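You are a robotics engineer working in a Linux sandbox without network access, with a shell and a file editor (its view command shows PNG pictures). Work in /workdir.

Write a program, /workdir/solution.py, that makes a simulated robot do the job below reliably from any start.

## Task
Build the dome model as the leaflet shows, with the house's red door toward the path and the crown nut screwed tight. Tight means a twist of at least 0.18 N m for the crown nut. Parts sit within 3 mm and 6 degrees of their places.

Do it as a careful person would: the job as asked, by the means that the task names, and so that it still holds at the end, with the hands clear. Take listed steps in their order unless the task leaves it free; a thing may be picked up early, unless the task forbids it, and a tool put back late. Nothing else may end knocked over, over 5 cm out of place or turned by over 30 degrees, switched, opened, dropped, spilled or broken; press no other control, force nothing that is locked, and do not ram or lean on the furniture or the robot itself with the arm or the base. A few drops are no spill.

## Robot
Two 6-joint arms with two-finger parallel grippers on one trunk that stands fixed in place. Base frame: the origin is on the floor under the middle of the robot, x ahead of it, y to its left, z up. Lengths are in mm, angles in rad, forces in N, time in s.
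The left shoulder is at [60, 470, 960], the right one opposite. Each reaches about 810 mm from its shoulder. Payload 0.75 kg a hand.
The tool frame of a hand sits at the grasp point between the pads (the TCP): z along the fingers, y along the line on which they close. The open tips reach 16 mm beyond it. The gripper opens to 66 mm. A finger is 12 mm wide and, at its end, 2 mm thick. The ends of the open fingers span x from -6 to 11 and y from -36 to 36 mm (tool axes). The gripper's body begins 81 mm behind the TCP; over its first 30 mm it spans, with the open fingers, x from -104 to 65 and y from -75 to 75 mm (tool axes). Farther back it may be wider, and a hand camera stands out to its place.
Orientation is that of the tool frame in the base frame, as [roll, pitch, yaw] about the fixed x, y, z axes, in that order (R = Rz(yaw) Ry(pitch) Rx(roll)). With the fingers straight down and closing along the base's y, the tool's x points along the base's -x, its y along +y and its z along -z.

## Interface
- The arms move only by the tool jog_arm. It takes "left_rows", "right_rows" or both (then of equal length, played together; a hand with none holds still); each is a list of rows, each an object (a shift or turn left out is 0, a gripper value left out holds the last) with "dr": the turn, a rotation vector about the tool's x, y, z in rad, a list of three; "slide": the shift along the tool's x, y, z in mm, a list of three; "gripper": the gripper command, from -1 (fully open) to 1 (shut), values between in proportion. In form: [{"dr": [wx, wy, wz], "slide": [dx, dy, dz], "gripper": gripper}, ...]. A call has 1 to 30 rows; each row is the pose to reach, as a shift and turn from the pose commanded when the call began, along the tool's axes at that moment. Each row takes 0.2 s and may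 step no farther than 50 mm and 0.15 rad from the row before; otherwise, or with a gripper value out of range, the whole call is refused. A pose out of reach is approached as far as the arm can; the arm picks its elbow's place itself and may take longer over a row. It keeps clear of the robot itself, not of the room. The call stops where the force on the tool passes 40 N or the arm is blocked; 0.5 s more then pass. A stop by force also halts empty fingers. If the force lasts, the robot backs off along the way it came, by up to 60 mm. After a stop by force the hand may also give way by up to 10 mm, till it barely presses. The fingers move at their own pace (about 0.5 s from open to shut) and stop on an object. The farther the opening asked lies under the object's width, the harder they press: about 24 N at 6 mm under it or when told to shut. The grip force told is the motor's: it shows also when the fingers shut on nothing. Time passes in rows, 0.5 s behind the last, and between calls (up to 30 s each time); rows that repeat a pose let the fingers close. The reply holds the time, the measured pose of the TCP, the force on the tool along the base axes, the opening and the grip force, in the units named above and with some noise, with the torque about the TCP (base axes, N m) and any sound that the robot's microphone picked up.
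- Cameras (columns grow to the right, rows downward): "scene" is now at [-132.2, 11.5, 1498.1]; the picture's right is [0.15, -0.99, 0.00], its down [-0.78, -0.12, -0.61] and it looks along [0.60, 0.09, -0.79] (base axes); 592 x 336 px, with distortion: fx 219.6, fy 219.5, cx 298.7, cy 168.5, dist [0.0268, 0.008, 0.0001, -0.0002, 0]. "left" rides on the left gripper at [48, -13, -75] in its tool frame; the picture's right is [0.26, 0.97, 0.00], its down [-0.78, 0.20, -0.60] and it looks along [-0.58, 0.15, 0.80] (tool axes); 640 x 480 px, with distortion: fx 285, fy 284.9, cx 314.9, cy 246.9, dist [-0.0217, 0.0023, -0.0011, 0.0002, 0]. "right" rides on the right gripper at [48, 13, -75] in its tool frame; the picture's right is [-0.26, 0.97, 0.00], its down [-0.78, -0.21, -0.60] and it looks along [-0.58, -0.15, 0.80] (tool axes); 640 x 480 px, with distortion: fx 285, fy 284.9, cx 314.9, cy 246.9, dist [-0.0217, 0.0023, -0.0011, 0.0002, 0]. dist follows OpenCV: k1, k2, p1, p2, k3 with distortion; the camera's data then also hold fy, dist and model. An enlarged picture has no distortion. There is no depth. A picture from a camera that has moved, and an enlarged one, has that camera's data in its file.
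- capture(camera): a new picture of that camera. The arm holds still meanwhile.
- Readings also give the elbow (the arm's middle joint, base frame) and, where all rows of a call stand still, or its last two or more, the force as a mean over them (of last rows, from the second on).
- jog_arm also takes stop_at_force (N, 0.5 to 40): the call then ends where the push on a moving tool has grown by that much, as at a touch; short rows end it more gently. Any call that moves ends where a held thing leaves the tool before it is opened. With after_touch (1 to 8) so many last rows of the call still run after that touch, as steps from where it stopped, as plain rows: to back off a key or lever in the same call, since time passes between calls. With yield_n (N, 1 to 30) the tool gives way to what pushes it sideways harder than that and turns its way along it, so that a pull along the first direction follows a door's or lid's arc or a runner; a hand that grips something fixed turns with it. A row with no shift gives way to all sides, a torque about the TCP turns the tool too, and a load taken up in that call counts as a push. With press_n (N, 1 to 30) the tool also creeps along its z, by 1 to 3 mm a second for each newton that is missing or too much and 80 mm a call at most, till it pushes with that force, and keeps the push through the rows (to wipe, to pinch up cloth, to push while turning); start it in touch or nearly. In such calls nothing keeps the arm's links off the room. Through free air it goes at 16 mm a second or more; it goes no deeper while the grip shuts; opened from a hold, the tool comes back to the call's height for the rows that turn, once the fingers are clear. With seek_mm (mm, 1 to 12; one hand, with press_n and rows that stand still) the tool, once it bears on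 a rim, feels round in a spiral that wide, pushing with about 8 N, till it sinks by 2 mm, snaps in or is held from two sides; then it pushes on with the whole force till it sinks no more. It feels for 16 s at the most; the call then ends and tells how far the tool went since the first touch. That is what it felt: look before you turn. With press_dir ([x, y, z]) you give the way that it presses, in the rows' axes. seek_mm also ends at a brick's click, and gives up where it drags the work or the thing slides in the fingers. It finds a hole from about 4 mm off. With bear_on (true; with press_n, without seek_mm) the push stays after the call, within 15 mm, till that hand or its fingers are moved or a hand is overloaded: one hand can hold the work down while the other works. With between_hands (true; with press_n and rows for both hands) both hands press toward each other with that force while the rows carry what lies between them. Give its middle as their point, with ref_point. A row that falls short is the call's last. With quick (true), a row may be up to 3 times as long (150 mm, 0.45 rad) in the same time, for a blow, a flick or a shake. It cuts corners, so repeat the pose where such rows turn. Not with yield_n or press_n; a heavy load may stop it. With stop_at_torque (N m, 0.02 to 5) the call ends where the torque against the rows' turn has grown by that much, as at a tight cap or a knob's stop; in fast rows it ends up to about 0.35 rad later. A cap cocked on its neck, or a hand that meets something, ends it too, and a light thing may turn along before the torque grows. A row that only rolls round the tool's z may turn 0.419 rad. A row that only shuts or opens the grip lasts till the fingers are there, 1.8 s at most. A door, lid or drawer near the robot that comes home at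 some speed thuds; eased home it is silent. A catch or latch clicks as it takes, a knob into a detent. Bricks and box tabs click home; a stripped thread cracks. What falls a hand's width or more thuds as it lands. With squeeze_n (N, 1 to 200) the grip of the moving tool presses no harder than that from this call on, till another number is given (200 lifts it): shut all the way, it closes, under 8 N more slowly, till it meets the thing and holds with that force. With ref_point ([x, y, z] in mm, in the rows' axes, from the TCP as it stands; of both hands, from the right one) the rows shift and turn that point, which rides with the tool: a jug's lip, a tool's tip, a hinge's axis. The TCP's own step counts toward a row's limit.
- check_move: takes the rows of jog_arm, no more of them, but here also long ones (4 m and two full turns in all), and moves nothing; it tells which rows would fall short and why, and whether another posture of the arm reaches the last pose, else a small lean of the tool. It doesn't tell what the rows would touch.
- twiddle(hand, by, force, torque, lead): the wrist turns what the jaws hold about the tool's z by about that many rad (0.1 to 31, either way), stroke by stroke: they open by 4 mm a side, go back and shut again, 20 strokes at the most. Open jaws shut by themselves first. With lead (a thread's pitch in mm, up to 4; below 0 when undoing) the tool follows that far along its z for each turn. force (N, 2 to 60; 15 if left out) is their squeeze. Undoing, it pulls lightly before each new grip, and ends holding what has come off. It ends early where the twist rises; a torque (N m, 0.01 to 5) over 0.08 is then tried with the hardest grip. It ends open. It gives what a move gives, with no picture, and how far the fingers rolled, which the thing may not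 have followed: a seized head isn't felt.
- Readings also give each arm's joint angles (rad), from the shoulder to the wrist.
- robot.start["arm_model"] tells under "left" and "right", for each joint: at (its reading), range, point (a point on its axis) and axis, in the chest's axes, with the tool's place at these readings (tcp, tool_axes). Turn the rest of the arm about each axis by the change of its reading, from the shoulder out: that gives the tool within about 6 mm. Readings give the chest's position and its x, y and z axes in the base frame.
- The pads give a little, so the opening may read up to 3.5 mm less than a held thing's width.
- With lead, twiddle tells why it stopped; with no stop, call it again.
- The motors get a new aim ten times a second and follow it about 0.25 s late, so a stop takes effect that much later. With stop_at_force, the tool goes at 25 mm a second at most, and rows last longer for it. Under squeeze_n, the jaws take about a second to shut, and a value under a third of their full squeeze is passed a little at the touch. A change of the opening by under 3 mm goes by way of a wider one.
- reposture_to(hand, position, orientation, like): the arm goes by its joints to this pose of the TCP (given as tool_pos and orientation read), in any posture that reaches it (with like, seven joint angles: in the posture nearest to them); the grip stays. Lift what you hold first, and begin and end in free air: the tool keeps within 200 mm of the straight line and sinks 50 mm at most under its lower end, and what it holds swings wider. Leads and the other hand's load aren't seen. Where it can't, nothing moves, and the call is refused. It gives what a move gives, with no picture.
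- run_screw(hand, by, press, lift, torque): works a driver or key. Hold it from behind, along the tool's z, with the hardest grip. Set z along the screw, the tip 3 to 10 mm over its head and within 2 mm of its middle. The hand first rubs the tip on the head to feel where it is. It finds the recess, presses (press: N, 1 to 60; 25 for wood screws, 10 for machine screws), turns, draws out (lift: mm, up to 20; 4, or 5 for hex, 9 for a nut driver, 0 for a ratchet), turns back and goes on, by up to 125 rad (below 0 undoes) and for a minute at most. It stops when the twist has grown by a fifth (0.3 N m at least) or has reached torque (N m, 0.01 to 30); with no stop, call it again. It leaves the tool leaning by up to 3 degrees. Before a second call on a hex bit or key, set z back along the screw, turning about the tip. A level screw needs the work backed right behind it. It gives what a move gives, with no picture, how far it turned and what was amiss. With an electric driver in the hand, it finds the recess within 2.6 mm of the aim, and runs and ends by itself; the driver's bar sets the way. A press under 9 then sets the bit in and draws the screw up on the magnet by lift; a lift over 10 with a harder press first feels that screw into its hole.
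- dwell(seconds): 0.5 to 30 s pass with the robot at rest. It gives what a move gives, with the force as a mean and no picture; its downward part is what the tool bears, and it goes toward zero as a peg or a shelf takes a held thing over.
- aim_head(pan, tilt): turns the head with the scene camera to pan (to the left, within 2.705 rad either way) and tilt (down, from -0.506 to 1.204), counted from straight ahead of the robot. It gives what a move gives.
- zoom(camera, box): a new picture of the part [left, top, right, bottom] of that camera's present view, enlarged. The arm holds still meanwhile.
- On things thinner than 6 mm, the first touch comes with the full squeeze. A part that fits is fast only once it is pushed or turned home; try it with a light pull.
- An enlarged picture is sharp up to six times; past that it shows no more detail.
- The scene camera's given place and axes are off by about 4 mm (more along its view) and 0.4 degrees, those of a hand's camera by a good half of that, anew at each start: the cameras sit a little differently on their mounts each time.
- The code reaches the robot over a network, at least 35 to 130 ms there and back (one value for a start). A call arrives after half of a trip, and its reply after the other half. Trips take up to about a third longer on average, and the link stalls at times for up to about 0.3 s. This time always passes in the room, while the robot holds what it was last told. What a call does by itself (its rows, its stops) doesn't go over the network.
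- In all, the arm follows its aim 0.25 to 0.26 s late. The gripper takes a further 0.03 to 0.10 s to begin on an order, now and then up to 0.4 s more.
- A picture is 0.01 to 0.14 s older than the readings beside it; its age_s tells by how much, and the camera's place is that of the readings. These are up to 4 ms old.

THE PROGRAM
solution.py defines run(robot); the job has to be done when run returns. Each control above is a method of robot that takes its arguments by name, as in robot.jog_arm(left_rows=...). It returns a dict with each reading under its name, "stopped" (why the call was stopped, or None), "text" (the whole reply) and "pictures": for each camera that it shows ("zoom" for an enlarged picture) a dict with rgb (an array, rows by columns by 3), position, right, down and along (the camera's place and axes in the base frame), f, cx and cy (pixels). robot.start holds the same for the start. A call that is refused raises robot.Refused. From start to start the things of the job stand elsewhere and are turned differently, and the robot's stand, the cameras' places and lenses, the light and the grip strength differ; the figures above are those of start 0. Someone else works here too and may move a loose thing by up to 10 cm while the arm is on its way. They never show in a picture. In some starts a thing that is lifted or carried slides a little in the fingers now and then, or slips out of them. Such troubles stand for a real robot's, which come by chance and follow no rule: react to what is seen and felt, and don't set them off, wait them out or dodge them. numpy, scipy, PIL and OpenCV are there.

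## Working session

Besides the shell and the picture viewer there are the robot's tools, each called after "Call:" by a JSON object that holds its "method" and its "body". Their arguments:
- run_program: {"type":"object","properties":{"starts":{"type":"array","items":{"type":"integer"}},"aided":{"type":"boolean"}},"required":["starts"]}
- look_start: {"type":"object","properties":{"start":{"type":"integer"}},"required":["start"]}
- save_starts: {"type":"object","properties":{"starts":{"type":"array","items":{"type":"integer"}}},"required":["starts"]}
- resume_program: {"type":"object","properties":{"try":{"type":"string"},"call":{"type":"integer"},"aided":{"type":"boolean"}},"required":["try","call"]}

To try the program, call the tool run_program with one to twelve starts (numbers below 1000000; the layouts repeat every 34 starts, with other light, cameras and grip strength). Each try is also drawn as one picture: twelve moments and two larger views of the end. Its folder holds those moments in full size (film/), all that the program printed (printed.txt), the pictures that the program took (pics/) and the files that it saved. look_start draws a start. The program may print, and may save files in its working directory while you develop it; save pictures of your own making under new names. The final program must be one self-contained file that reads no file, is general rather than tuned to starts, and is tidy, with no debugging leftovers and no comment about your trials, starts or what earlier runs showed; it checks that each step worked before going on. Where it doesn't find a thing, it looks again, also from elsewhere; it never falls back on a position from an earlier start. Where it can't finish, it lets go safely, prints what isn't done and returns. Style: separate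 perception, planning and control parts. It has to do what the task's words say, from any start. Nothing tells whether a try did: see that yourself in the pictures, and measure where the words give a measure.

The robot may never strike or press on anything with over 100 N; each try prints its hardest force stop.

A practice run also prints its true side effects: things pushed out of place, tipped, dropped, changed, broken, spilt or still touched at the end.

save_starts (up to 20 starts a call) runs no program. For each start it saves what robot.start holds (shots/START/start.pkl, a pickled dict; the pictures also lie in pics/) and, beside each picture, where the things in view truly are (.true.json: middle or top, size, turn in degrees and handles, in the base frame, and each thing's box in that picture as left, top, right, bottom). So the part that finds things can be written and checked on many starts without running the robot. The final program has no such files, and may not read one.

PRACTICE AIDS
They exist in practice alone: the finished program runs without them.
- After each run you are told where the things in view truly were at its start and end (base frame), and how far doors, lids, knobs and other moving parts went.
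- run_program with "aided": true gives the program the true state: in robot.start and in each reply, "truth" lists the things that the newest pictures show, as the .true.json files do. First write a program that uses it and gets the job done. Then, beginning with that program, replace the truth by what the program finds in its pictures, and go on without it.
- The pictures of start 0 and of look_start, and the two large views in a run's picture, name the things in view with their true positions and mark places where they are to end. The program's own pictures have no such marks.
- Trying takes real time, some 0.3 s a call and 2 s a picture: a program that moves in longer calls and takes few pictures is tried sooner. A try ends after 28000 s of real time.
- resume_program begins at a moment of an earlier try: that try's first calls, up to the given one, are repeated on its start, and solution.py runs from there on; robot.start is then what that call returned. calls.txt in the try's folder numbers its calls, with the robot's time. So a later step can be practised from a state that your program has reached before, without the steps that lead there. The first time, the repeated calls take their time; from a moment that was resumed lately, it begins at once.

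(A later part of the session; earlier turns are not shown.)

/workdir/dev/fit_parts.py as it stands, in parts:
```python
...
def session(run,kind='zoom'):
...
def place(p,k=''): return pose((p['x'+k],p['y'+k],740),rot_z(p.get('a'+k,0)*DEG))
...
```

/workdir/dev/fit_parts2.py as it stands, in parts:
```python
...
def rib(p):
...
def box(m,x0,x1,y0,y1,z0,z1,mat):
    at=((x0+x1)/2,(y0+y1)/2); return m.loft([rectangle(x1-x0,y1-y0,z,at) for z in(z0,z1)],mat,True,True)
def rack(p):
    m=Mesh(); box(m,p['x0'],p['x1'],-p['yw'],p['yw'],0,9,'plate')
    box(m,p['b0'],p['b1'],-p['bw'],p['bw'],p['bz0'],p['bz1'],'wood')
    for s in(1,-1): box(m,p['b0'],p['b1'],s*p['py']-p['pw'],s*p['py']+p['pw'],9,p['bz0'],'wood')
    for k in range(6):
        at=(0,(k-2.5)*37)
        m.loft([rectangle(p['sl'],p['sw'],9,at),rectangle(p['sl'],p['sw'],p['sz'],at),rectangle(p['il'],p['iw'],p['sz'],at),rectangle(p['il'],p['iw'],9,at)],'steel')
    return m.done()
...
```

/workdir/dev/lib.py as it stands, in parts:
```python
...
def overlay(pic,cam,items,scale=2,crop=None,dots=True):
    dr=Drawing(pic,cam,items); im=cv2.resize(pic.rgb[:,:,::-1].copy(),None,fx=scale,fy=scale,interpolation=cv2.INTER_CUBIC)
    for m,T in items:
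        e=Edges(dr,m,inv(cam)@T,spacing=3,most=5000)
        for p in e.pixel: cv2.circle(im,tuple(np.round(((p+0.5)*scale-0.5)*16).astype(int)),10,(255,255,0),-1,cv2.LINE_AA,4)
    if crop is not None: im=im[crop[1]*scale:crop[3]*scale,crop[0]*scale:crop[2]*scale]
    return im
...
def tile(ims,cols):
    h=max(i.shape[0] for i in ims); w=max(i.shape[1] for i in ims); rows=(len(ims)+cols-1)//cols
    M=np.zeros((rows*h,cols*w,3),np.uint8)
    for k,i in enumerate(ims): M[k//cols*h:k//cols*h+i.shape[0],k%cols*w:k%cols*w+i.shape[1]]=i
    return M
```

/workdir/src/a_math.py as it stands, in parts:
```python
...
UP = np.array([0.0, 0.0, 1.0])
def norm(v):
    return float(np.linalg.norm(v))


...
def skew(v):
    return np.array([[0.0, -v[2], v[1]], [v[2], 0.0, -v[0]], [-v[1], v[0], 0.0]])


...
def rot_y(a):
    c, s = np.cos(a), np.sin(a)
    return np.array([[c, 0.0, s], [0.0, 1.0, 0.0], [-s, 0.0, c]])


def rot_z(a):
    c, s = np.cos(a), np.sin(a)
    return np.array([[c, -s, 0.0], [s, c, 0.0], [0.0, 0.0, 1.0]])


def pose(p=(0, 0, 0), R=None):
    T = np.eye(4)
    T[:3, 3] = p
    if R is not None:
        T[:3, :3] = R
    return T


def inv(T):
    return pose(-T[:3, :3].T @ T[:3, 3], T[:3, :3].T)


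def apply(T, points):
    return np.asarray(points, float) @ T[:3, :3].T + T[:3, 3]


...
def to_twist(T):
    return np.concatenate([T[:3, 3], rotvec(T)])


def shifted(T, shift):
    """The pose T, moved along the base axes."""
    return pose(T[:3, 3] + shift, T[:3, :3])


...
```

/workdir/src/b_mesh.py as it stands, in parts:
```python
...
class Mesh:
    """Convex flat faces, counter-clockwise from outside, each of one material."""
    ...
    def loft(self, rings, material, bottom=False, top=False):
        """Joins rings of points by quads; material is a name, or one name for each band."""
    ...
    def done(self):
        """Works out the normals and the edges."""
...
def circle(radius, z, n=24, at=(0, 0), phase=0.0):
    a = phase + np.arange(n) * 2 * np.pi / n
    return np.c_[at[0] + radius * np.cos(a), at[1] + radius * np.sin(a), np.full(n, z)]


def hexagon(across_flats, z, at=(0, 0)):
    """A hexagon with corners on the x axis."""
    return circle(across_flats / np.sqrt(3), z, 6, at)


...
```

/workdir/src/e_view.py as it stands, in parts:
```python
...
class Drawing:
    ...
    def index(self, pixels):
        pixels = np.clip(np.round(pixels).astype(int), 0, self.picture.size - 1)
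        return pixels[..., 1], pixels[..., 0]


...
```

```bash
cd /workdir; python3 - <<'E'
s=open('src/a_math.py').read()
s=s.replace('''def shifted(T, shift):''','''def adjoint(T):
    """Takes a twist in the frame T to the same twist in the frame that T is given in."""
    A = np.zeros((6, 6))
    A[:3, :3] = A[3:, 3:] = T[:3, :3]
    A[:3, 3:] = skew(T[:3, 3]) @ T[:3, :3]
    return A


def shifted(T, shift):''')
open('src/a_math.py','w').write(s)
E
cat > src/d_arm.py <<'E'
# =============================================================================
# Geometry: the arm
# =============================================================================

SIDES = ("left", "right")
OTHER = {"left": "right", "right": "left"}
SHOULDER = {"left": np.array([60.0, 470.0, 960.0]), "right": np.array([60.0, -470.0, 960.0])}
UPPER_ARM, FOREARM, HAND = np.array([59.55, 0.0, 300.0]), 300.0, 199.7

# The joints are kept in this box: inside their ranges, clear of a straight elbow or wrist.
JOINT_LOW = np.array([-2.0, -1.6, 0.5, -2.9, 0.17, -2.95])
JOINT_HIGH = np.array([2.0, 1.17, 2.8, 2.9, 2.1, 2.95])


def arm_frames(side, q):
    """The axes of the joints, a point on each, and the pose of the tool."""
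    shoulder = SHOULDER[side]
    turned = rot_z(q[0])
    upper = turned @ rot_y(q[1])
    fore = upper @ rot_y(q[2])
    rolled = fore @ rot_z(q[3])
    hand = rolled @ rot_y(q[4]) @ rot_z(q[5])
    elbow = shoulder + upper @ UPPER_ARM
    wrist = elbow + fore[:, 2] * FOREARM
    axes = np.array([UP, turned[:, 1], turned[:, 1], fore[:, 2], rolled[:, 1], hand[:, 2]])
    return axes, np.array([shoulder, shoulder, elbow, wrist, wrist, wrist]), pose(wrist + hand[:, 2] * HAND, hand)


def tool_pose(side, q):
    return arm_frames(side, q)[2]


def solve_joints(side, T):
    """Joint angles for one tool pose or a stack of them; the elbow is straight where it is too far."""
    R = T[..., :3, :3]
    x, y, z = np.moveaxis(T[..., :3, 3] - R[..., 2] * HAND - SHOULDER[side], -1, 0)
    length, slant = norm(UPPER_ARM), np.arctan2(UPPER_ARM[0], UPPER_ARM[2])
    bend = np.arccos(np.clip((x * x + y * y + z * z - length ** 2 - FOREARM ** 2) / (2 * length * FOREARM), -1, 1))
    turn = np.arctan2(y, x)
    rise = np.arctan2(np.hypot(x, y), z) - np.arctan2(FOREARM * np.sin(bend), length + FOREARM * np.cos(bend))
    c, s, cp, sp = np.cos(turn), np.sin(turn), np.cos(rise + bend), np.sin(rise + bend)
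    fore = np.stack([c * cp, s * cp, -sp, -s, c, 0 * c, c * sp, s * sp, cp], -1).reshape(R.shape)
    M = fore @ R
    return np.stack([turn, rise - slant, bend + slant, np.arctan2(M[..., 1, 2], M[..., 0, 2]),
                     np.arccos(np.clip(M[..., 2, 2], -1, 1)), np.arctan2(M[..., 2, 1], -M[..., 2, 0])], -1)


def joint_room(q):
    """How far the joints are from the nearest side of their box; below zero if outside."""
    return np.minimum(q - JOINT_LOW, JOINT_HIGH - q).min(-1)


def arm_jacobian(side, q):
    """Twist of the tool, in its own frame, for each joint."""
    axes, points, T = arm_frames(side, q)
    return np.c_[np.cross(axes, T[:3, 3] - points) @ T[:3, :3], axes @ T[:3, :3]].T


def arm_load(side, q):
    """Torque of the arm's weight about each joint, in N m."""
    axes, points, T = arm_frames(side, q)
    masses = ((0.8, 0.35 * points[1] + 0.65 * points[2], 2), (0.7, (points[2] + points[3]) / 2, 3),
              (0.75, apply(T, (-15, 0, -105)), 6))
    load = np.zeros(6)
    for mass, centre, joints in masses:
        lever = centre - points[:joints]
        load[:joints] += 9.81e-3 * mass * (axes[:joints, 1] * lever[:, 0] - axes[:joints, 0] * lever[:, 1])
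    return load
E
cat > dev/mk.sh <<'E'
#!/bin/bash
# usage: mk.sh experiment.py  -> solution.py = src + experiment
cd /workdir; python3 - "$@" <<'P'
import sys,glob
parts=[open(f).read().rstrip('\n')+'\n' for f in sorted(glob.glob('src/*.py'))+sys.argv[1:]]
open('solution.py','w').write('\n\n'.join(parts))
P
python3 -m py_compile solution.py && wc -l solution.py
E
chmod +x dev/mk.sh; mkdir -p ex; cat > ex/dither.py <<'E'
import pickle,time
np.set_printoptions(precision=2,suppress=True,linewidth=200)
def run(robot):
    h='right'; LOG=[]
    def tool_R(az,tilt): return rot_z(az)@rot_y(-tilt)@np.diag([-1.,1.,-1.])
    def read(r): return pose(r[h+'_tool_pos'],Rotation.from_euler('xyz',r[h+'_orientation']).as_matrix())
    T0=pose((530,-30,930),tool_R(0.6,0.6)); q0=solve_joints(h,T0)
    st={}
    r=robot.reposture_to(hand=h,position=list(T0[:3,3]),orientation=list(Rotation.from_matrix(T0[:3,:3]).as_euler('xyz'))); st['aim']=T0
    def play(qs,tag):
        rows=[]
        for q in qs:
            d=to_twist(inv(st['aim'])@tool_pose(h,q)); rows.append(dict(slide=list(d[:3]),dr=list(d[3:])))
        t=time.time(); r=robot.jog_arm(right_rows=rows); st['aim']=tool_pose(h,qs[-1]); T=read(r); q=solve_joints(h,T)
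        LOG.append((tag,np.array(qs),T,{k:v for k,v in r.items() if k!='pictures'}))
        if tag: print(f'{tag:10s}',T[:3,3]-T0[:3,3],(q-qs[-1])*1e3,np.array(r.get(h+'_mean force',r[h+'_contact_force'])),r['clock'],round(time.time()-t,1))
        return q
    band=np.array([3.5,15,8,3,3.5,2.5])*1e-3
    rng=np.random.default_rng(1)
    play([q0]*3,'start')
    def away():
        q=q0+rng.normal(size=6)*0.012; play([q]*2,''); 
    for k in range(6): away(); play([q0]*6,'plain')
    for k in range(6):
        away(); play([q0+band*a*(-1)**i for i,a in enumerate(np.linspace(1.6,0.4,10)) for _ in(0,1)]+[q0]*3,'d2')
    for k in range(6):
        away(); play([q0+band*a*(-1)**i for i,a in enumerate(np.linspace(2.2,0.5,14))]+[q0]*3,'d1')
    for k in range(4):
        away(); play([q0+band*a*(-1)**i for i,a in enumerate(np.linspace(1.5,0.6,9)) for _ in(0,1,2)]+[q0]*3,'d3')
    for j in range(3):
        for a in (0.5,1,1.5,2,2.5,3,2.5,2,1.5,1,.5,0,-.5,-1,-1.5,-2,-1,0):
            play([q0+np.eye(6)[j]*band*a]*5,f'j{j} {a}')
    pickle.dump(LOG,open('log.pkl','wb'))
E
dev/mk.sh ex/dither.py
```

```text
520 solution.py
```

Call:
{"method": "run_program", "body": {"starts": [8]}}

```text
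start 8: the program crashed; ended at 58 s after 28 calls; force stops 0; side effects: none; picture: runs/011_start8/film.png
truly, at the start (base frame, mm): plywood rib middle [495.0, 500.0, 818.0], turned 180.0 degrees; plywood rib middle [495.0, 463.0, 818.0], turned 180.0 degrees; plywood rib middle [495.0, 426.0, 818.0], turned 180.0 degrees; plywood rib middle [495.0, 389.0, 818.0], turned 180.0 degrees; plywood rib middle [495.0, 352.0, 818.0], turned 180.0 degrees; plywood rib middle [495.0, 315.0, 818.0], turned 180.0 degrees; model tree middle [403.0, 308.0, 770.0], turned -65.0 degrees; model tree middle [311.0, 322.0, 779.0], turned -115.0 degrees; dome mast middle [353.0, 566.0, 816.0], turned 150.0 degrees; model house middle [359.0, -291.0, 756.0], turned 33.0 degrees; house roof middle [333.0, -127.0, 753.0], turned 17.0 degrees; pink hoop middle [555.0, -284.0, 746.0], turned 77.0 degrees; crown nut middle [525.0, -104.0, 748.0], turned 13.0 degrees; round turf base middle [420.0, 100.0, 761.0], turned -90.0 degrees; leaflet middle [744.0, 128.0, 873.0], turned -83.0 degrees
truly, at the end (base frame, mm): plywood rib middle [495.0, 500.0, 818.0], turned 180.0 degrees; plywood rib middle [495.0, 463.0, 818.0], turned 180.0 degrees; plywood rib middle [495.0, 426.0, 818.0], turned 180.0 degrees; plywood rib middle [495.0, 389.0, 818.0], turned 180.0 degrees; plywood rib middle [495.0, 352.0, 818.0], turned 180.0 degrees; plywood rib middle [495.0, 315.0, 818.0], turned 180.0 degrees; model tree middle [403.0, 308.0, 770.0], turned -65.0 degrees; model tree middle [311.0, 322.0, 779.0], turned -115.0 degrees; dome mast middle [353.0, 566.0, 816.0], turned 150.0 degrees; model house middle [359.0, -291.0, 756.0], turned 33.0 degrees; house roof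 middle [333.0, -127.0, 753.0], turned 17.0 degrees; pink hoop middle [555.0, -284.0, 746.0], turned 77.0 degrees; crown nut middle [525.0, -104.0, 748.0], turned 13.0 degrees; round turf base middle [420.0, 100.0, 761.0], turned -90.0 degrees; leaflet middle [744.0, 128.0, 873.0], turned -83.0 degrees; ink bottle middle [820.0, -310.0, 788.0], turned -100.0 degrees
start      [-2.  -1.  -7.5] [ 0.65  9.39  0.92  3.41  9.56 -1.29] [-1.48 -1.26  2.21] 2.9 0.9
plain      [ -3.4  -2.2 -16.9] [ 0.5  19.78  8.15  4.84  7.92 -3.19] [-2.28 -2.2  -0.27] 5.8 1.2
plain      [ -0.5  -3.9 -16.1] [-4.37 20.66  5.27  3.62  6.05 -2.41] [-4.76 -4.84 -1.25] 8.6 1.3
plain      [  0.8  -3.  -14.6] [-5.13 20.78  2.89  4.28 -0.04 -2.04] [1.46 0.82 0.5 ] 11.3 1.5
plain      [  0.3  -3.1 -15.7] [-4.07 20.24  7.63  0.92 -3.68  0.8 ] [2.78 2.83 0.72] 14.1 1.3
plain      [ -0.7  -2.3 -14.2] [-1.59 18.28  6.09 -0.8   0.18 -0.46] [ 0.11 -0.16 -0.06] 17.0 1.3
plain      [ -2.1  -4.4 -19.6] [-3.01 18.38 21.04  1.18 -6.17  0.13] [6.14 6.06 0.1 ] 19.8 1.4
d2         [ -2.   -2.8 -14.5] [-1.66 15.24 11.17  3.72  1.41 -2.67] [-0.47 -0.33 -0.05] 26.0 3.3
d2         [ -2.4  -1.  -14.7] [ 1.61 18.43  6.8  -0.13  1.23 -4.05] [3.8  4.19 0.15] 32.2 3.5
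d2         [ -2.7  -0.3 -19.7] [ 1.33 25.45  9.93  5.03 -6.91 -5.23] [5.87 5.95 0.12] 38.4 3.3
d2         [ -1.5  -1.4 -14.9] [ 0.5  19.14  6.91 -1.96 -1.29  3.11] [-0.94 -0.92  0.15] 44.6 4.6
d2         [ -2.6  -3.8 -16.7] [-1.83 14.58 18.79  1.93 -2.24 -1.7 ] [-0.64 -1.   -0.91] 50.8 3.6
d2         [ -2.8  -3.5 -20.9] [ 0.25 21.86 18.42 -5.24 -3.78  4.94] [ 4.18  3.78 -1.46] 56.9 4.0
Traceback (most recent call last):
  File "solution.py", line 514, in run
    away(); play([q0+band*a*(-1)**i for i,a in enumerate(np.linspace(2.2,0.5,14))]+[q0]*3,'d1')
            ~~~~^^^^^^^^^^^^^^^^^^^^^^^^^^^^^^^^^^^^^^^^^^^^^^^^^^^^^^^^^^^^^^^^^^^^^^^^^^^^^^^
  File "solution.py", line 501, in play
    t=time.time(); r=robot.jog_arm(right_rows=rows); st['aim']=tool_pose(h,qs[-1]); T=read(r); q=solve_joints(h,T)
                     ~~~~~~~~~~~~~^^^^^^^^^^^^^^^^^
Refused: row 2 steps farther than a row can; nothing moved
```

```bash
cd /workdir; python3 - <<'E'
s=open('ex/dither.py').read()
i=s.index("    def away():"); j=s.index("    pickle.dump")
s=s[:i]+'''    for k in range(8): play([q0+1e-6*rng.normal(size=6)]*3,'nil')
    for j in (0,2,1,4):
        for a in list(np.arange(0,12))+list(np.arange(12,-12,-1.5))+[-6,0]:
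            play([q0+np.eye(6)[j]*band*a*0.2]*3,f'j{j} {a*0.2*band[j]*1e3:.1f}')
'''+s[j:]
s=s.replace("np.array(r.get(h+'_mean force',r[h+'_contact_force'])),r['clock'],round(time.time()-t,1))","arm_jacobian(h,q).T@np.r_[T[:3,:3].T@np.array(r.get(h+'_mean force',r[h+'_contact_force']))*1e-3,T[:3,:3].T@np.array(r[h+'_ft_torque'])])").replace("(q-qs[-1])*1e3","(q-q0)*1e3")
open('ex/dither.py','w').write(s)
E
dev/mk.sh ex/dither.py
```

```text
512 solution.py
```

Call:
{"method": "run_program", "body": {"starts": [8]}}

```text
start 8: the program ran to its end; ended at 156 s after 130 calls; force stops 0; side effects: none; picture: runs/012_start8/film.png
truly, at the start (base frame, mm): plywood rib middle [495.0, 500.0, 818.0], turned 180.0 degrees; plywood rib middle [495.0, 463.0, 818.0], turned 180.0 degrees; plywood rib middle [495.0, 426.0, 818.0], turned 180.0 degrees; plywood rib middle [495.0, 389.0, 818.0], turned 180.0 degrees; plywood rib middle [495.0, 352.0, 818.0], turned 180.0 degrees; plywood rib middle [495.0, 315.0, 818.0], turned 180.0 degrees; model tree middle [403.0, 308.0, 770.0], turned -65.0 degrees; model tree middle [311.0, 322.0, 779.0], turned -115.0 degrees; dome mast middle [353.0, 566.0, 816.0], turned 150.0 degrees; model house middle [359.0, -291.0, 756.0], turned 33.0 degrees; house roof middle [333.0, -127.0, 753.0], turned 17.0 degrees; pink hoop middle [555.0, -284.0, 746.0], turned 77.0 degrees; crown nut middle [525.0, -104.0, 748.0], turned 13.0 degrees; round turf base middle [420.0, 100.0, 761.0], turned -90.0 degrees; leaflet middle [744.0, 128.0, 873.0], turned -83.0 degrees
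truly, at the end (base frame, mm): plywood rib middle [495.0, 500.0, 818.0], turned 180.0 degrees; plywood rib middle [495.0, 463.0, 818.0], turned 180.0 degrees; plywood rib middle [495.0, 426.0, 818.0], turned 180.0 degrees; plywood rib middle [495.0, 389.0, 818.0], turned 180.0 degrees; plywood rib middle [495.0, 352.0, 818.0], turned 180.0 degrees; plywood rib middle [495.0, 315.0, 818.0], turned 180.0 degrees; model tree middle [403.0, 308.0, 770.0], turned -65.0 degrees; model tree middle [311.0, 322.0, 779.0], turned -115.0 degrees; dome mast middle [353.0, 566.0, 816.0], turned 150.0 degrees; model house middle [359.0, -291.0, 756.0], turned 33.0 degrees; house roof middle [333.0, -127.0, 753.0], turned 17.0 degrees; pink hoop middle [555.0, -284.0, 746.0], turned 77.0 degrees; crown nut middle [525.0, -104.0, 748.0], turned 13.0 degrees; round turf base middle [420.0, 100.0, 761.0], turned -90.0 degrees; leaflet middle [744.0, 128.0, 873.0], turned -83.0 degrees
3  0.39  1.99 -0.01  1.37 -0.04]
j4 4.9     [ -2.9  -3.5 -12.4] [-2.48  5.81 22.64  7.47 -5.48 -6.62] [-0.13  0.32  1.75 -0.03  1.21 -0.03]
j4 5.6     [ -2.9  -3.5 -12.6] [-2.48  5.99 22.99  7.4  -6.01 -6.52] [-0.12 -0.49  0.03 -0.08  0.18 -0.03]
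j4 6.3     [ -2.8  -3.6 -12.7] [-2.75  6.09 23.17  7.56 -6.31 -6.83] [ 0.11 -0.57 -0.03 -0.03  0.15 -0.04]
j4 7.0     [ -2.8  -3.6 -12.8] [-2.75  6.18 23.34  7.52 -6.57 -6.78] [ 0.05 -0.36  0.09  0.    0.19 -0.01]
j4 7.7     [ -3.   -4.9 -13. ] [-3.1   7.88 17.63  5.48  7.14 -8.59] [-0.18  0.71  2.27  0.12  1.47  0.05]
j4 8.4     [ -2.9  -4.8 -12.9] [-3.1   8.37 16.39  5.58  7.88 -8.74] [-0.33  0.61  2.06  0.05  1.36  0.01]
j4 7.4     [ -2.8  -4.8 -12.9] [-2.75  7.64 18.46  3.1   4.91 -6.57] [-0.39  0.24  1.69  0.02  1.17  0.03]
j4 6.3     [ -2.7  -4.7 -12.8] [-2.75  8.13 17.22  3.21  5.65 -6.72] [-0.25  0.41  1.66  0.06  1.13  0.03]
j4 5.2     [ -2.5  -4.4 -12.8] [-2.62  9.59 14.57  3.27  6.85 -6.77] [-0.46  0.63  2.37  0.05  1.6   0.04]
j4 4.2     [ -2.4  -4.3 -12.8] [-2.62 10.17 13.51  3.34  7.32 -6.87] [-0.09  0.05  1.38  0.11  0.98  0.05]
j4 3.1     [ -1.9  -3.3 -12.6] [-3.03  9.68 16.29  6.36 -2.77 -9.06] [ 0.18 -0.99 -1.32 -0.04 -0.64 -0.03]
j4 2.1     [ -2.   -3.3 -12.9] [-2.9   9.66 17.34  6.11 -3.78 -8.68] [ 0.08 -0.81 -1.21 -0.07 -0.6  -0.02]
j4 1.1     [ -2.   -3.3 -13.4] [-2.9  10.12 18.22  5.93 -5.1  -8.42] [ 0.19 -0.81 -1.34 -0.11 -0.72 -0.09]
j4 0.0     [ -2.   -3.3 -13.5] [-2.5  10.38 18.09  4.13 -4.9  -5.11] [ 0.13 -0.61 -0.73 -0.05 -0.31 -0.06]
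j4 -1.1    [ -2.1  -3.3 -13.7] [-2.37 10.27 18.97  3.92 -5.64 -4.78] [-0.12 -0.35 -0.37 -0.05 -0.18 -0.  ]
j4 -2.1    [ -2.2  -3.3 -13.8] [-2.24 10.07 19.68  3.75 -6.13 -4.5 ] [ 0.02 -0.25 -0.27 -0.05 -0.13 -0.03]
j4 -3.1    [ -2.2  -3.3 -13.8] [-2.35 11.23 16.83  4.77 -2.53 -5.49] [-0.32  0.67  2.1  -0.02  1.35 -0.02]
j4 -4.2    [ -2.2  -3.3 -13.8] [-2.35 11.23 16.83  4.77 -2.53 -5.49] [-0.28  0.54  1.48 -0.07  0.9  -0.03]
j4 -5.2    [ -2.2  -3.3 -13.8] [-2.35 11.23 16.83  4.77 -2.53 -5.49] [-0.1   0.5   1.72  0.01  1.16 -0.06]
j4 -6.3    [ -0.9  -2.8 -13.3] [-2.41 12.22 15.92  0.09 -8.98  0.32] [ 0.08 -0.74 -0.77  0.02 -0.27  0.03]
j4 -7.4    [ -0.9  -2.8 -13.5] [-2.81 12.24 16.57  1.8  -9.98 -2.84] [-0.21 -0.54 -0.34  0.   -0.07  0.06]
j4 -4.2    [ -1.   -2.8 -13.6] [ -2.68  12.04  17.27   1.62 -10.46  -2.55] [-0.09 -0.62 -0.95 -0.01 -0.46  0.04]
j4 0.0     [ -2.1  -3.5 -14.2] [-1.7  10.54 20.2  -0.27 -6.39 -0.26] [-0.13  0.56  1.47  0.01  0.88 -0.02]
```

```bash
cd /workdir; cat runs/012_start8/printed.txt
```

```text
start      [-2.  -1.  -7.5] [ 0.65  9.39  0.92  3.41  9.56 -1.29] [ 0.02 -1.22 -0.33  0.03  0.21  0.04]
nil        [-2.1 -1.  -7.8] [ 0.78  9.35  2.01  3.17  8.53 -0.91] [ 0.04 -0.88 -0.13  0.02  0.23  0.01]
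nil        [-2.2 -1.1 -8.6] [ 0.78  9.45  4.55  2.8   5.92 -0.38] [-0.1  -0.82 -0.07  0.05  0.26  0.06]
nil        [-2.2 -1.1 -8.8] [ 0.78  9.63  4.92  2.73  5.39 -0.27] [-0.01 -0.62  0.07  0.04  0.32  0.04]
nil        [-2.2 -1.1 -9.1] [ 0.78  9.89  5.46  2.62  4.59 -0.11] [-0.14 -0.92 -0.11  0.04  0.26  0.07]
nil        [-2.  -1.2 -9.1] [ 0.27 11.37  2.03  3.97  8.38 -1.69] [-0.24 -0.63  0.05 -0.01  0.29  0.04]
nil        [-2.  -1.2 -9.3] [ 1.   11.85  1.84  0.69  8.71  1.24] [-0.12 -0.76  0.    0.02  0.31  0.04]
nil        [-2.  -1.2 -9.6] [ 1.   12.11  2.38  0.58  7.91  1.4 ] [-0.2  -0.7   0.   -0.03  0.27  0.03]
nil        [-2.  -1.5 -9.7] [ 0.15 11.73  3.04  2.99  8.2  -2.65] [-0.12 -0.88 -0.06 -0.03  0.26  0.01]
j0 0.0     [-2.  -1.5 -9.9] [ 0.15 11.91  3.4   2.92  7.67 -2.54] [ 0.07 -0.65  0.06  0.06  0.28  0.03]
j0 0.7     [ -2.   -1.5 -10. ] [ 0.15 11.99  3.59  2.88  7.4  -2.49] [-0.05 -0.34  0.17  0.05  0.28  0.06]
j0 1.4     [ -2.   -1.5 -10.2] [ 0.29 12.85  2.34  2.44  8.91 -1.27] [-0.13 -0.55  0.14  0.03  0.32  0.05]
j0 2.1     [ -2.1  -1.7 -10.6] [ 0.16 12.31  4.68  2.29  7.11 -1.09] [ 0.07 -0.75 -0.51  0.03 -0.15  0.03]
j0 2.8     [ -2.2  -1.7 -10.8] [ 0.29 12.2   5.57  2.09  6.36 -0.75] [-0.01 -0.71 -0.62  0.04 -0.22  0.06]
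j0 3.5     [ -2.2  -1.8 -11.1] [ 0.16 12.17  6.65  2.04  5.31 -0.72] [-0.17 -0.52 -0.56  0.04 -0.2   0.07]
j0 4.2     [ -2.3  -1.3 -11. ] [ 1.69 13.57  3.77 -1.57  7.5   2.92] [-0.11 -0.56 -0.14  0.09  0.1   0.09]
j0 4.9     [ -2.2  -1.4 -11.1] [ 1.42 13.66  3.95 -1.42  7.2   2.62] [-0.38 -0.65  0.01 -0.02  0.27  0.04]
j0 5.6     [ -2.4  -1.1 -11.4] [ 2.08 14.22  3.94 -1.98  6.74  3.63] [-0.28 -1.06 -1.19 -0.08 -0.49  0.03]
j0 6.3     [ -2.6  -0.8 -11.8] [ 2.74 14.87  4.12 -2.59  6.01  4.69] [-0.11 -0.83 -0.81  0.02 -0.35  0.04]
j0 7.0     [ -3.8   0.  -12. ] [ 5.39 13.89  6.59 -4.75  4.93  8.58] [-0.26 -0.46 -0.24 -0.02 -0.01  0.03]
j0 7.7     [ -3.9   0.1 -12.2] [ 5.66 14.07  6.94 -5.02  4.44  9.05] [-0.1  -0.75 -0.67  0.   -0.24  0.04]
j0 8.4     [ -4.    0.1 -12.5] [ 5.79 14.05  8.   -5.27  3.43  9.45] [-0.11 -0.73 -0.68  0.01 -0.28  0.03]
j0 7.4     [ -4.   -0.1 -12.5] [ 5.53 13.46  9.07 -5.15  2.92  9.2 ] [-0.25 -0.75 -0.66 -0.02 -0.25  0.05]
j0 6.3     [ -4.1  -0.1 -12.6] [ 6.4  13.58  9.21 -8.52  3.32 12.31] [-0.04 -0.22  0.05  0.02  0.11  0.03]
j0 5.2     [ -4.1  -0.1 -12.8] [ 5.51 14.59  7.3  -4.2   5.45  6.76] [-0.05 -0.81 -0.98 -0.05 -0.44  0.03]
j0 4.2     [ -4.1  -0.2 -12.9] [ 4.98 14.21  8.34 -2.44  4.43  3.48] [-0.01 -0.13  0.58 -0.02  0.5  -0.03]
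j0 3.1     [ -4.2   0.  -13. ] [ 4.98 14.42  8.29 -1.    3.98  0.81] [ 0.13  0.41  1.36  0.05  0.91 -0.02]
j0 2.1     [ -4.1   0.  -13. ] [ 4.85 14.71  7.76 -0.87  4.2   0.58] [0.07 0.21 1.28 0.05 0.9  0.  ]
j0 1.1     [ -3.5  -0.3 -13.2] [ 3.65 15.77  6.52  0.03  4.21 -1.07] [ 0.11 -0.06  0.54 -0.01  0.47 -0.01]
j0 0.0     [ -3.1  -0.8 -13.3] [ 2.46 15.56  7.25  0.83  3.53 -2.58] [-0.04 -0.28  0.35 -0.02  0.42 -0.01]
j0 -1.1    [ -2.7  -1.  -13.1] [ 1.67 15.96  5.82  1.56  4.42 -3.86] [ 0.12 -0.01  0.58  0.03  0.41 -0.01]
j0 -2.1    [ -2.3  -1.4 -13.1] [ 0.61 15.96  5.83  2.33  4.28 -5.29] [ 0.28 -0.36  0.18  0.06  0.31  0.  ]
j0 -3.1    [ -1.8  -2.  -13.3] [-0.95 17.03  3.82  4.3   6.92 -8.08] [ 0.13 -0.23  0.11 -0.05  0.25 -0.03]
j0 -4.2    [ -0.3  -2.7 -14.4] [-3.45 15.73 12.91  2.4  -8.87 -0.48] [ 0.34 -0.7  -1.26 -0.01 -0.68 -0.03]
j0 -5.2    [ -0.2  -3.  -14.5] [-3.99 15.24 14.14  2.69 -9.68 -1.05] [ 0.07 -0.02  0.25  0.01  0.23  0.01]
j0 -6.3    [  0.1  -3.2 -14.6] [-4.24 15.8  13.46  1.4  -9.32  1.3 ] [ 0.24 -0.02  0.29 -0.    0.25 -0.05]
j0 -7.4    [  1.2  -4.4 -14.7] [-7.4  16.8  11.23  4.66 -6.61 -3.77] [ 0.15 -0.47 -0.71 -0.05 -0.32 -0.01]
j0 -4.2    [  0.8  -4.6 -15.3] [-6.94 15.68 15.32  3.14 -9.35 -1.18] [ 0.31 -0.94 -1.59  0.02 -0.87  0.  ]
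j0 0.0     [  0.3  -4.8 -14.7] [-7.09 16.48  9.59  6.8   1.19 -5.22] [-0.02  0.37  1.18  0.    0.74 -0.02]
j2 0.0     [  0.4  -4.7 -14.6] [-7.09 16.97  8.35  6.9   1.93 -5.37] [-0.06  0.51  1.75  0.02  1.14 -0.02]
j2 1.6     [  0.2  -4.5 -15.4] [-7.37 17.37 10.35  9.75 -1.03 -7.36] [ 0.07 -0.54 -0.98 -0.07 -0.5  -0.02]
j2 3.2     [  0.1  -4.6 -15.7] [-6.56 17.39 11.34  6.04 -1.38 -3.98] [-0.2  -0.74 -1.24 -0.08 -0.64  0.01]
j2 4.8     [ -0.8  -4.9 -17.9] [-6.29 16.94 18.94  7.03 -6.76 -5.43] [-0.16 -0.89 -1.6  -0.1  -0.87  0.  ]
j2 6.4     [ -0.9  -4.9 -18.1] [-6.16 16.84 19.81  6.83 -7.5  -5.1 ] [ 0.05 -0.64 -1.32 -0.01 -0.74  0.06]
j2 8.0     [ -1.7  -5.3 -20.1] [-4.34 17.6  24.17  0.34 -8.41  1.53] [-0.22 -0.43 -0.69 -0.02 -0.45  0.05]
j2 9.6     [ -1.8  -5.3 -20.1] [-4.6  17.15 25.01  1.95 -9.1  -1.48] [-0.06 -0.69 -1.32 -0.03 -0.75  0.02]
j2 11.2    [ -2.6  -6.5 -21. ] [-5.17 16.43 26.85  3.32 -3.27 -2.86] [-0.11  0.23  0.27 -0.04  0.08 -0.02]
j2 12.8    [ -2.7  -6.4 -21. ] [-4.91 16.43 26.86  3.13 -3.23 -2.5 ] [ 0.04  0.57  0.53  0.01  0.16 -0.03]
j2 14.4    [ -2.7  -6.3 -21. ] [-4.77 16.71 26.33  3.07 -2.98 -2.37] [-0.05 -0.63 -1.29 -0.05 -0.73  0.02]
j2 16.0    [ -2.7  -6.3 -21.1] [-4.77 16.81 26.5   3.03 -3.24 -2.32] [-0.05 -0.73 -1.36 -0.06 -0.75 -0.02]
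j2 17.6    [ -3.6  -7.1 -23.2] [-4.8  15.73 34.58  3.04 -7.25  0.03] [ 0.09 -0.56 -1.64  0.02 -1.02  0.04]
j2 19.2    [ -5.2  -8.4 -26.7] [ -4.33  15.16  45.16   1.93 -10.02  -3.78] [ 0.07 -0.19 -0.84 -0.02 -0.67  0.01]
j2 16.8    [ -5.2  -8.1 -26.2] [-3.69 16.75 39.82  1.4  -4.07 -4.96] [-0.06  1.17  1.67  0.    0.84 -0.03]
j2 14.4    [ -5.1  -8.  -25.8] [-4.31 15.49 41.46  3.83 -6.96 -7.15] [-0.25  0.98  1.6   0.01  1.   -0.02]
j2 12.0    [ -3.8  -6.5 -22. ] [-3.99 15.55 30.81  3.96 -3.44 -6.27] [-0.07  1.    1.77  0.05  0.98  0.  ]
j2 9.6     [ -3.1  -6.4 -20.5] [-4.28 15.41 26.65  2.64 -0.88 -4.31] [-0.27  0.98  1.9   0.03  1.09  0.02]
j2 7.2     [ -2.4  -5.6 -19.6] [-4.01 15.93 24.42  1.48 -4.08 -0.85] [-0.26  0.28  0.34 -0.    0.26  0.02]
j2 4.8     [ -2.8  -5.1 -19.4] [-2.33 15.02 26.13 -1.94 -6.32  3.08] [-0.35  0.91  1.33  0.03  0.74  0.04]
j2 2.4     [ -2.6  -5.  -19.2] [-2.46 15.7  24.22 -1.66 -5.11  2.64] [-0.26  0.81  1.05  0.06  0.48  0.05]
j2 0.0     [ -2.3  -4.6 -17.2] [-2.33 15.82 17.14 -0.75  1.78  1.39] [-0.17  1.14  1.82  0.05  0.98  0.  ]
j2 -2.4    [ -1.3  -3.9 -16.4] [-3.51 16.68 14.66  2.53 -2.35 -0.37] [-0.23  0.06 -0.07  0.02 -0.01  0.04]
j2 -4.8    [ -1.3  -3.6 -15.8] [-3.05 16.41 13.47  2.05 -1.81  0.21] [-0.36  1.06  1.86  0.04  1.07  0.03]
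j2 -7.2    [ -0.8  -3.  -13.9] [-2.4  16.89  6.85  0.26  2.71  3.07] [-0.47  1.11  1.97  0.06  1.12  0.07]
j2 -9.6    [ -0.5  -1.6 -14.3] [ -2.16  16.27  12.7    2.57 -12.35  -1.99] [ 0.06 -0.52 -1.42 -0.07 -0.88 -0.01]
j2 -12.0   [ -0.6  -1.5 -14.3] [ -2.3   16.1   13.     4.17 -12.78  -4.9 ] [-0.12  0.59  0.56 -0.08  0.17 -0.07]
j2 -14.4   [ -0.1  -1.5 -12.7] [-3.07 17.27  4.66  6.46 -3.84 -7.88] [-0.15  1.23  1.88 -0.03  1.01 -0.03]
j2 -16.8   [ -0.2  -1.3 -11.4] [-2.57 15.23  4.71  5.66 -3.73 -7.09] [-0.17  1.01  1.72 -0.01  0.93 -0.02]
j2 -9.6    [ -0.6  -1.3 -13.3] [ -2.44  15.6   10.5    6.22 -10.1   -8.44] [ 0.16 -0.49 -1.52 -0.03 -0.97  0.  ]
j2 0.0     [ -1.5  -2.4 -15.2] [-2.37 15.86 13.92  5.33 -6.44 -7.4 ] [ 0.16 -0.69 -1.4  -0.09 -0.87 -0.04]
j1 0.0     [ -1.6  -2.5 -15.4] [-2.37 15.46 15.32  5.19 -7.45 -7.2 ] [ 0.04 -0.52 -1.39 -0.09 -0.91 -0.03]
j1 3.0     [ -1.6  -2.5 -16.1] [-2.37 16.12 16.52  4.93 -9.28 -6.83] [ 0.1  -1.21 -1.77 -0.05 -0.92  0.  ]
j1 6.0     [ -2.   -3.  -16.6] [-2.72 16.28 16.45  6.57 -5.54 -8.3 ] [ 0.1   0.37  1.2   0.02  0.78 -0.03]
j1 9.0     [ -1.8  -2.6 -16.5] [-2.35 16.77 15.95  5.6  -7.42 -7.29] [ 0.1  -0.98 -0.59 -0.05 -0.06 -0.03]
j1 12.0    [ -1.7  -2.6 -16.6] [-2.48 17.16 15.59  5.69 -7.46 -7.46] [ 0.08 -0.86 -0.09  0.01  0.28 -0.01]
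j1 15.0    [ -2.4  -3.5 -21.9] [-2.7  24.79 15.36  6.34 -2.73 -9.12] [-0.28  0.5   2.17  0.04  1.48 -0.01]
j1 18.0    [ -2.   -3.1 -22.9] [-2.81 29.26  9.87  7.24  0.21 -9.96] [-0.5  -0.07  1.11 -0.02  0.99  0.03]
j1 21.0    [ -1.8  -2.8 -23.3] [ -3.19  28.49  14.11   8.41  -7.64 -10.74] [-0.03 -1.28 -1.1   0.02 -0.37  0.04]
j1 24.0    [ -2.1  -3.3 -25.9] [ -3.11  28.89  22.3    5.87 -15.92  -9.73] [ 0.01 -1.25 -1.2   0.   -0.46  0.03]
j1 27.0    [ -3.8  -3.5 -29. ] [ -2.49  32.55  22.22  11.53  -9.22 -14.64] [-0.11  0.13  1.59 -0.03  1.22 -0.03]
j1 30.0    [ -3.3  -4.  -30.8] [-2.79 36.63 19.82  8.12 -7.18 -3.82] [-0.45  0.39  2.09  0.03  1.44  0.02]
j1 33.0    [ -3.   -4.8 -32.5] [-2.31 40.11 17.84  0.93 -3.32 -3.34] [-0.34  0.59  2.37  0.09  1.59  0.04]
j1 36.0    [ -3.   -4.9 -34. ] [-2.61 43.13 16.37  1.98 -1.98 -4.21] [-0.47  0.15  1.95  0.04  1.52  0.05]
j1 31.5    [ -2.7  -5.  -33.2] [-2.77 43.03 13.81  1.11  0.88 -4.01] [-0.24  0.72  2.22  0.02  1.43 -0.03]
j1 27.0    [ -3.   -4.  -33.1] [-2.32 44.44 10.82  5.71  1.67 -4.44] [-0.14 -0.2   0.07 -0.05  0.2   0.01]
j1 22.5    [ -2.2  -3.6 -32.6] [-2.64 43.26 13.79  3.94 -7.06 -4.08] [ 0.26 -0.09 -0.41  0.09 -0.38  0.02]
j1 18.0    [ -1.9  -3.5 -32.4] [-2.79 43.05 14.2   3.31 -9.21 -3.73] [ 0.12  0.13 -1.   -0.02 -0.75 -0.  ]
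j1 13.5    [ -2.2  -3.9 -32.6] [-3.09 42.97 13.96  4.63 -6.04 -4.98] [ 0.2   0.63 -0.87  0.01 -0.99 -0.01]
j1 9.0     [ -2.8  -5.3 -33.7] [ -3.13  39.37  24.07   0.01 -10.79  -2.8 ] [ 0.31  0.49 -2.    0.06 -1.64  0.03]
j1 4.5     [ -3.   -5.8 -33. ] [-3.33 38.49 22.21  0.24 -4.95 -3.45] [ 0.3   1.61 -0.19  0.1  -0.74  0.02]
j1 0.0     [ -2.6  -4.7 -29. ] [-2.23 33.37 21.09 -1.58 -7.52  1.64] [ 0.17  1.26 -0.87  0.04 -1.01  0.02]
j1 -4.5    [ -2.8  -5.2 -28.1] [-2.63 30.44 23.39 -1.2  -6.95  0.97] [-0.04  1.86  0.24 -0.02 -0.48 -0.04]
j1 -9.0    [ -2.1  -4.5 -25. ] [-3.02 27.61 20.11  0.57 -7.27 -1.18] [ 0.27  1.04 -1.05  0.09 -1.09  0.01]
j1 -13.5   [ -1.9  -4.4 -23. ] [-2.96 26.59 15.12  0.66 -1.18 -0.97] [ 0.07  2.07  0.94  0.11 -0.01  0.03]
j1 -18.0   [ -1.3  -3.7 -18.4] [-3.02 20.44 13.91  1.2  -3.09 -0.4 ] [ 0.04  0.93 -1.3   0.02 -1.24  0.03]
j1 -22.5   [ -1.2  -3.9 -15.7] [-2.79 15.47 15.23 -1.34 -3.03  2.91] [ 0.26  1.39 -0.72  0.05 -1.1   0.02]
j1 -27.0   [ -1.5  -4.2 -10.6] [ -3.23   2.27  25.91  -0.65 -11.98   3.5 ] [ 0.19  0.53 -2.05  0.01 -1.69  0.02]
j1 -31.5   [ -1.8  -4.6 -10.5] [-2.8   2.17 24.62 -2.42 -7.13  4.96] [-0.16  2.01  0.79  0.05 -0.11  0.  ]
j1 -18.0   [-2.1 -3.4 -9.9] [ -2.94   0.97  26.26   4.98 -13.08  -7.03] [ 0.18  0.01 -1.36 -0.04 -1.   -0.01]
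j1 0.0     [ -2.   -3.2 -10.4] [ -2.44   0.67  29.64   2.32 -18.83  -3.57] [ 0.18 -1.11 -0.85 -0.03 -0.23 -0.  ]
j4 0.0     [ -2.   -3.2 -10.8] [ -2.55   2.17  27.53   3.21 -16.3   -4.36] [ 0.27 -1.1  -0.51  0.01  0.01 -0.02]
j4 0.7     [ -2.   -3.6 -11.3] [ -3.08   1.48  30.49   3.29 -18.62  -4.63] [ 0.08 -1.13 -1.12 -0.09 -0.42 -0.04]
j4 1.4     [ -2.   -3.6 -11.5] [ -3.08   1.67  30.83   3.21 -19.15  -4.52] [-0.03 -0.53  0.57  0.03  0.62  0.01]
j4 2.1     [ -2.   -3.6 -11.6] [ -3.34   2.24  29.75   4.6  -17.86  -6.62] [-0.02  0.18  1.32 -0.01  0.9  -0.06]
j4 2.8     [ -3.2  -3.6 -12.5] [-2.22  4.74 24.93  7.11 -6.65 -6.03] [ 0.04  0.45  2.24  0.02  1.51 -0.06]
j4 3.5     [ -3.1  -3.6 -12.5] [-2.35  5.03 24.4   7.24 -6.43 -6.25] [ 0.02  0.64  2.27  0.06  1.5  -0.02]
j4 4.2     [ -3.   -3.5 -12.4] [-2.35  5.52 23.17  7.34 -5.7  -6.4 ] [-0.03  0.39  1.99 -0.01  1.37 -0.04]
j4 4.9     [ -2.9  -3.5 -12.4] [-2.48  5.81 22.64  7.47 -5.48 -6.62] [-0.13  0.32  1.75 -0.03  1.21 -0.03]
j4 5.6     [ -2.9  -3.5 -12.6] [-2.48  5.99 22.99  7.4  -6.01 -6.52] [-0.12 -0.49  0.03 -0.08  0.18 -0.03]
j4 6.3     [ -2.8  -3.6 -12.7] [-2.75  6.09 23.17  7.56 -6.31 -6.83] [ 0.11 -0.57 -0.03 -0.03  0.15 -0.04]
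j4 7.0     [ -2.8  -3.6 -12.8] [-2.75  6.18 23.34  7.52 -6.57 -6.78] [ 0.05 -0.36  0.09  0.    0.19 -0.01]
j4 7.7     [ -3.   -4.9 -13. ] [-3.1   7.88 17.63  5.48  7.14 -8.59] [-0.18  0.71  2.27  0.12  1.47  0.05]
j4 8.4     [ -2.9  -4.8 -12.9] [-3.1   8.37 16.39  5.58  7.88 -8.74] [-0.33  0.61  2.06  0.05  1.36  0.01]
j4 7.4     [ -2.8  -4.8 -12.9] [-2.75  7.64 18.46  3.1   4.91 -6.57] [-0.39  0.24  1.69  0.02  1.17  0.03]
j4 6.3     [ -2.7  -4.7 -12.8] [-2.75  8.13 17.22  3.21  5.65 -6.72] [-0.25  0.41  1.66  0.06  1.13  0.03]
j4 5.2     [ -2.5  -4.4 -12.8] [-2.62  9.59 14.57  3.27  6.85 -6.77] [-0.46  0.63  2.37  0.05  1.6   0.04]
j4 4.2     [ -2.4  -4.3 -12.8] [-2.62 10.17 13.51  3.34  7.32 -6.87] [-0.09  0.05  1.38  0.11  0.98  0.05]
j4 3.1     [ -1.9  -3.3 -12.6] [-3.03  9.68 16.29  6.36 -2.77 -9.06] [ 0.18 -0.99 -1.32 -0.04 -0.64 -0.03]
j4 2.1     [ -2.   -3.3 -12.9] [-2.9   9.66 17.34  6.11 -3.78 -8.68] [ 0.08 -0.81 -1.21 -0.07 -0.6  -0.02]
j4 1.1     [ -2.   -3.3 -13.4] [-2.9  10.12 18.22  5.93 -5.1  -8.42] [ 0.19 -0.81 -1.34 -0.11 -0.72 -0.09]
j4 0.0     [ -2.   -3.3 -13.5] [-2.5  10.38 18.09  4.13 -4.9  -5.11] [ 0.13 -0.61 -0.73 -0.05 -0.31 -0.06]
j4 -1.1    [ -2.1  -3.3 -13.7] [-2.37 10.27 18.97  3.92 -5.64 -4.78] [-0.12 -0.35 -0.37 -0.05 -0.18 -0.  ]
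j4 -2.1    [ -2.2  -3.3 -13.8] [-2.24 10.07 19.68  3.75 -6.13 -4.5 ] [ 0.02 -0.25 -0.27 -0.05 -0.13 -0.03]
j4 -3.1    [ -2.2  -3.3 -13.8] [-2.35 11.23 16.83  4.77 -2.53 -5.49] [-0.32  0.67  2.1  -0.02  1.35 -0.02]
j4 -4.2    [ -2.2  -3.3 -13.8] [-2.35 11.23 16.83  4.77 -2.53 -5.49] [-0.28  0.54  1.48 -0.07  0.9  -0.03]
j4 -5.2    [ -2.2  -3.3 -13.8] [-2.35 11.23 16.83  4.77 -2.53 -5.49] [-0.1   0.5   1.72  0.01  1.16 -0.06]
j4 -6.3    [ -0.9  -2.8 -13.3] [-2.41 12.22 15.92  0.09 -8.98  0.32] [ 0.08 -0.74 -0.77  0.02 -0.27  0.03]
j4 -7.4    [ -0.9  -2.8 -13.5] [-2.81 12.24 16.57  1.8  -9.98 -2.84] [-0.21 -0.54 -0.34  0.   -0.07  0.06]
j4 -4.2    [ -1.   -2.8 -13.6] [ -2.68  12.04  17.27   1.62 -10.46  -2.55] [-0.09 -0.62 -0.95 -0.01 -0.46  0.04]
j4 0.0     [ -2.1  -3.5 -14.2] [-1.7  10.54 20.2  -0.27 -6.39 -0.26] [-0.13  0.56  1.47  0.01  0.88 -0.02]
```

```bash
cd /workdir/dev; cat > fit_strip.py <<'E'
from fit_parts2 import *
S=session('007_start8')
def strip(p):
    m=Mesh(); box(m,-p['w'],p['w'],p['y0'],p['y1'],0,9,'plate')
    for y in (p['a'],p['b']):
        m.loft([circle(r,z,20,(0,y)) for r,z in ((p['ro'],9),(p['ro'],p['h']),(p['ri'],p['h']),(p['ri'],9))],'steel')
    m.loft([apply(pose((0,p['c'],0),rot_z(p['ha'])),hexagon(r,z)) for r,z in ((p['ho'],9),(p['ho'],p['hh']),(p['hi'],p['hh']),(p['hi'],9))],'steel')
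    return m.done()
par=dict(x=445,y=407.5,x0=-25,x1=140,yw=117,b0=91.4,b1=103.5,bw=107.5,bz0=119,bz1=129,py=103,pw=5,sl=23.6,sw=15.5,sz=21,il=18,iw=10,sx=320,w=25,y0=-105,y1=105,a=72,b=20,c=-50,ro=9,ri=5,h=21,ho=26,hi=18,hh=25,ha=0)
R=rib(dict(ro=125,ri=111,zc=13.5,k1=24.3,k2=34.3,kx=115,kz=0,e=10.5,t=6))
def mk(p): return [(rack(p),place(p)),(strip(p),pose((p['sx'],400,740)))]+[(R,pose((p['x'],p['y']+(k-2.5)*37,749),rot_z(np.pi))) for k in range(6)]
if __name__=='__main__':
    ids=[205,206,207,131,174,188]
    cv2.imwrite('/tmp/m.png',tile([overlay(S[i],S[i].cam,mk(par),1) for i in ids],3))
E
python3 fit_strip.py
```

```text
(no output)
```

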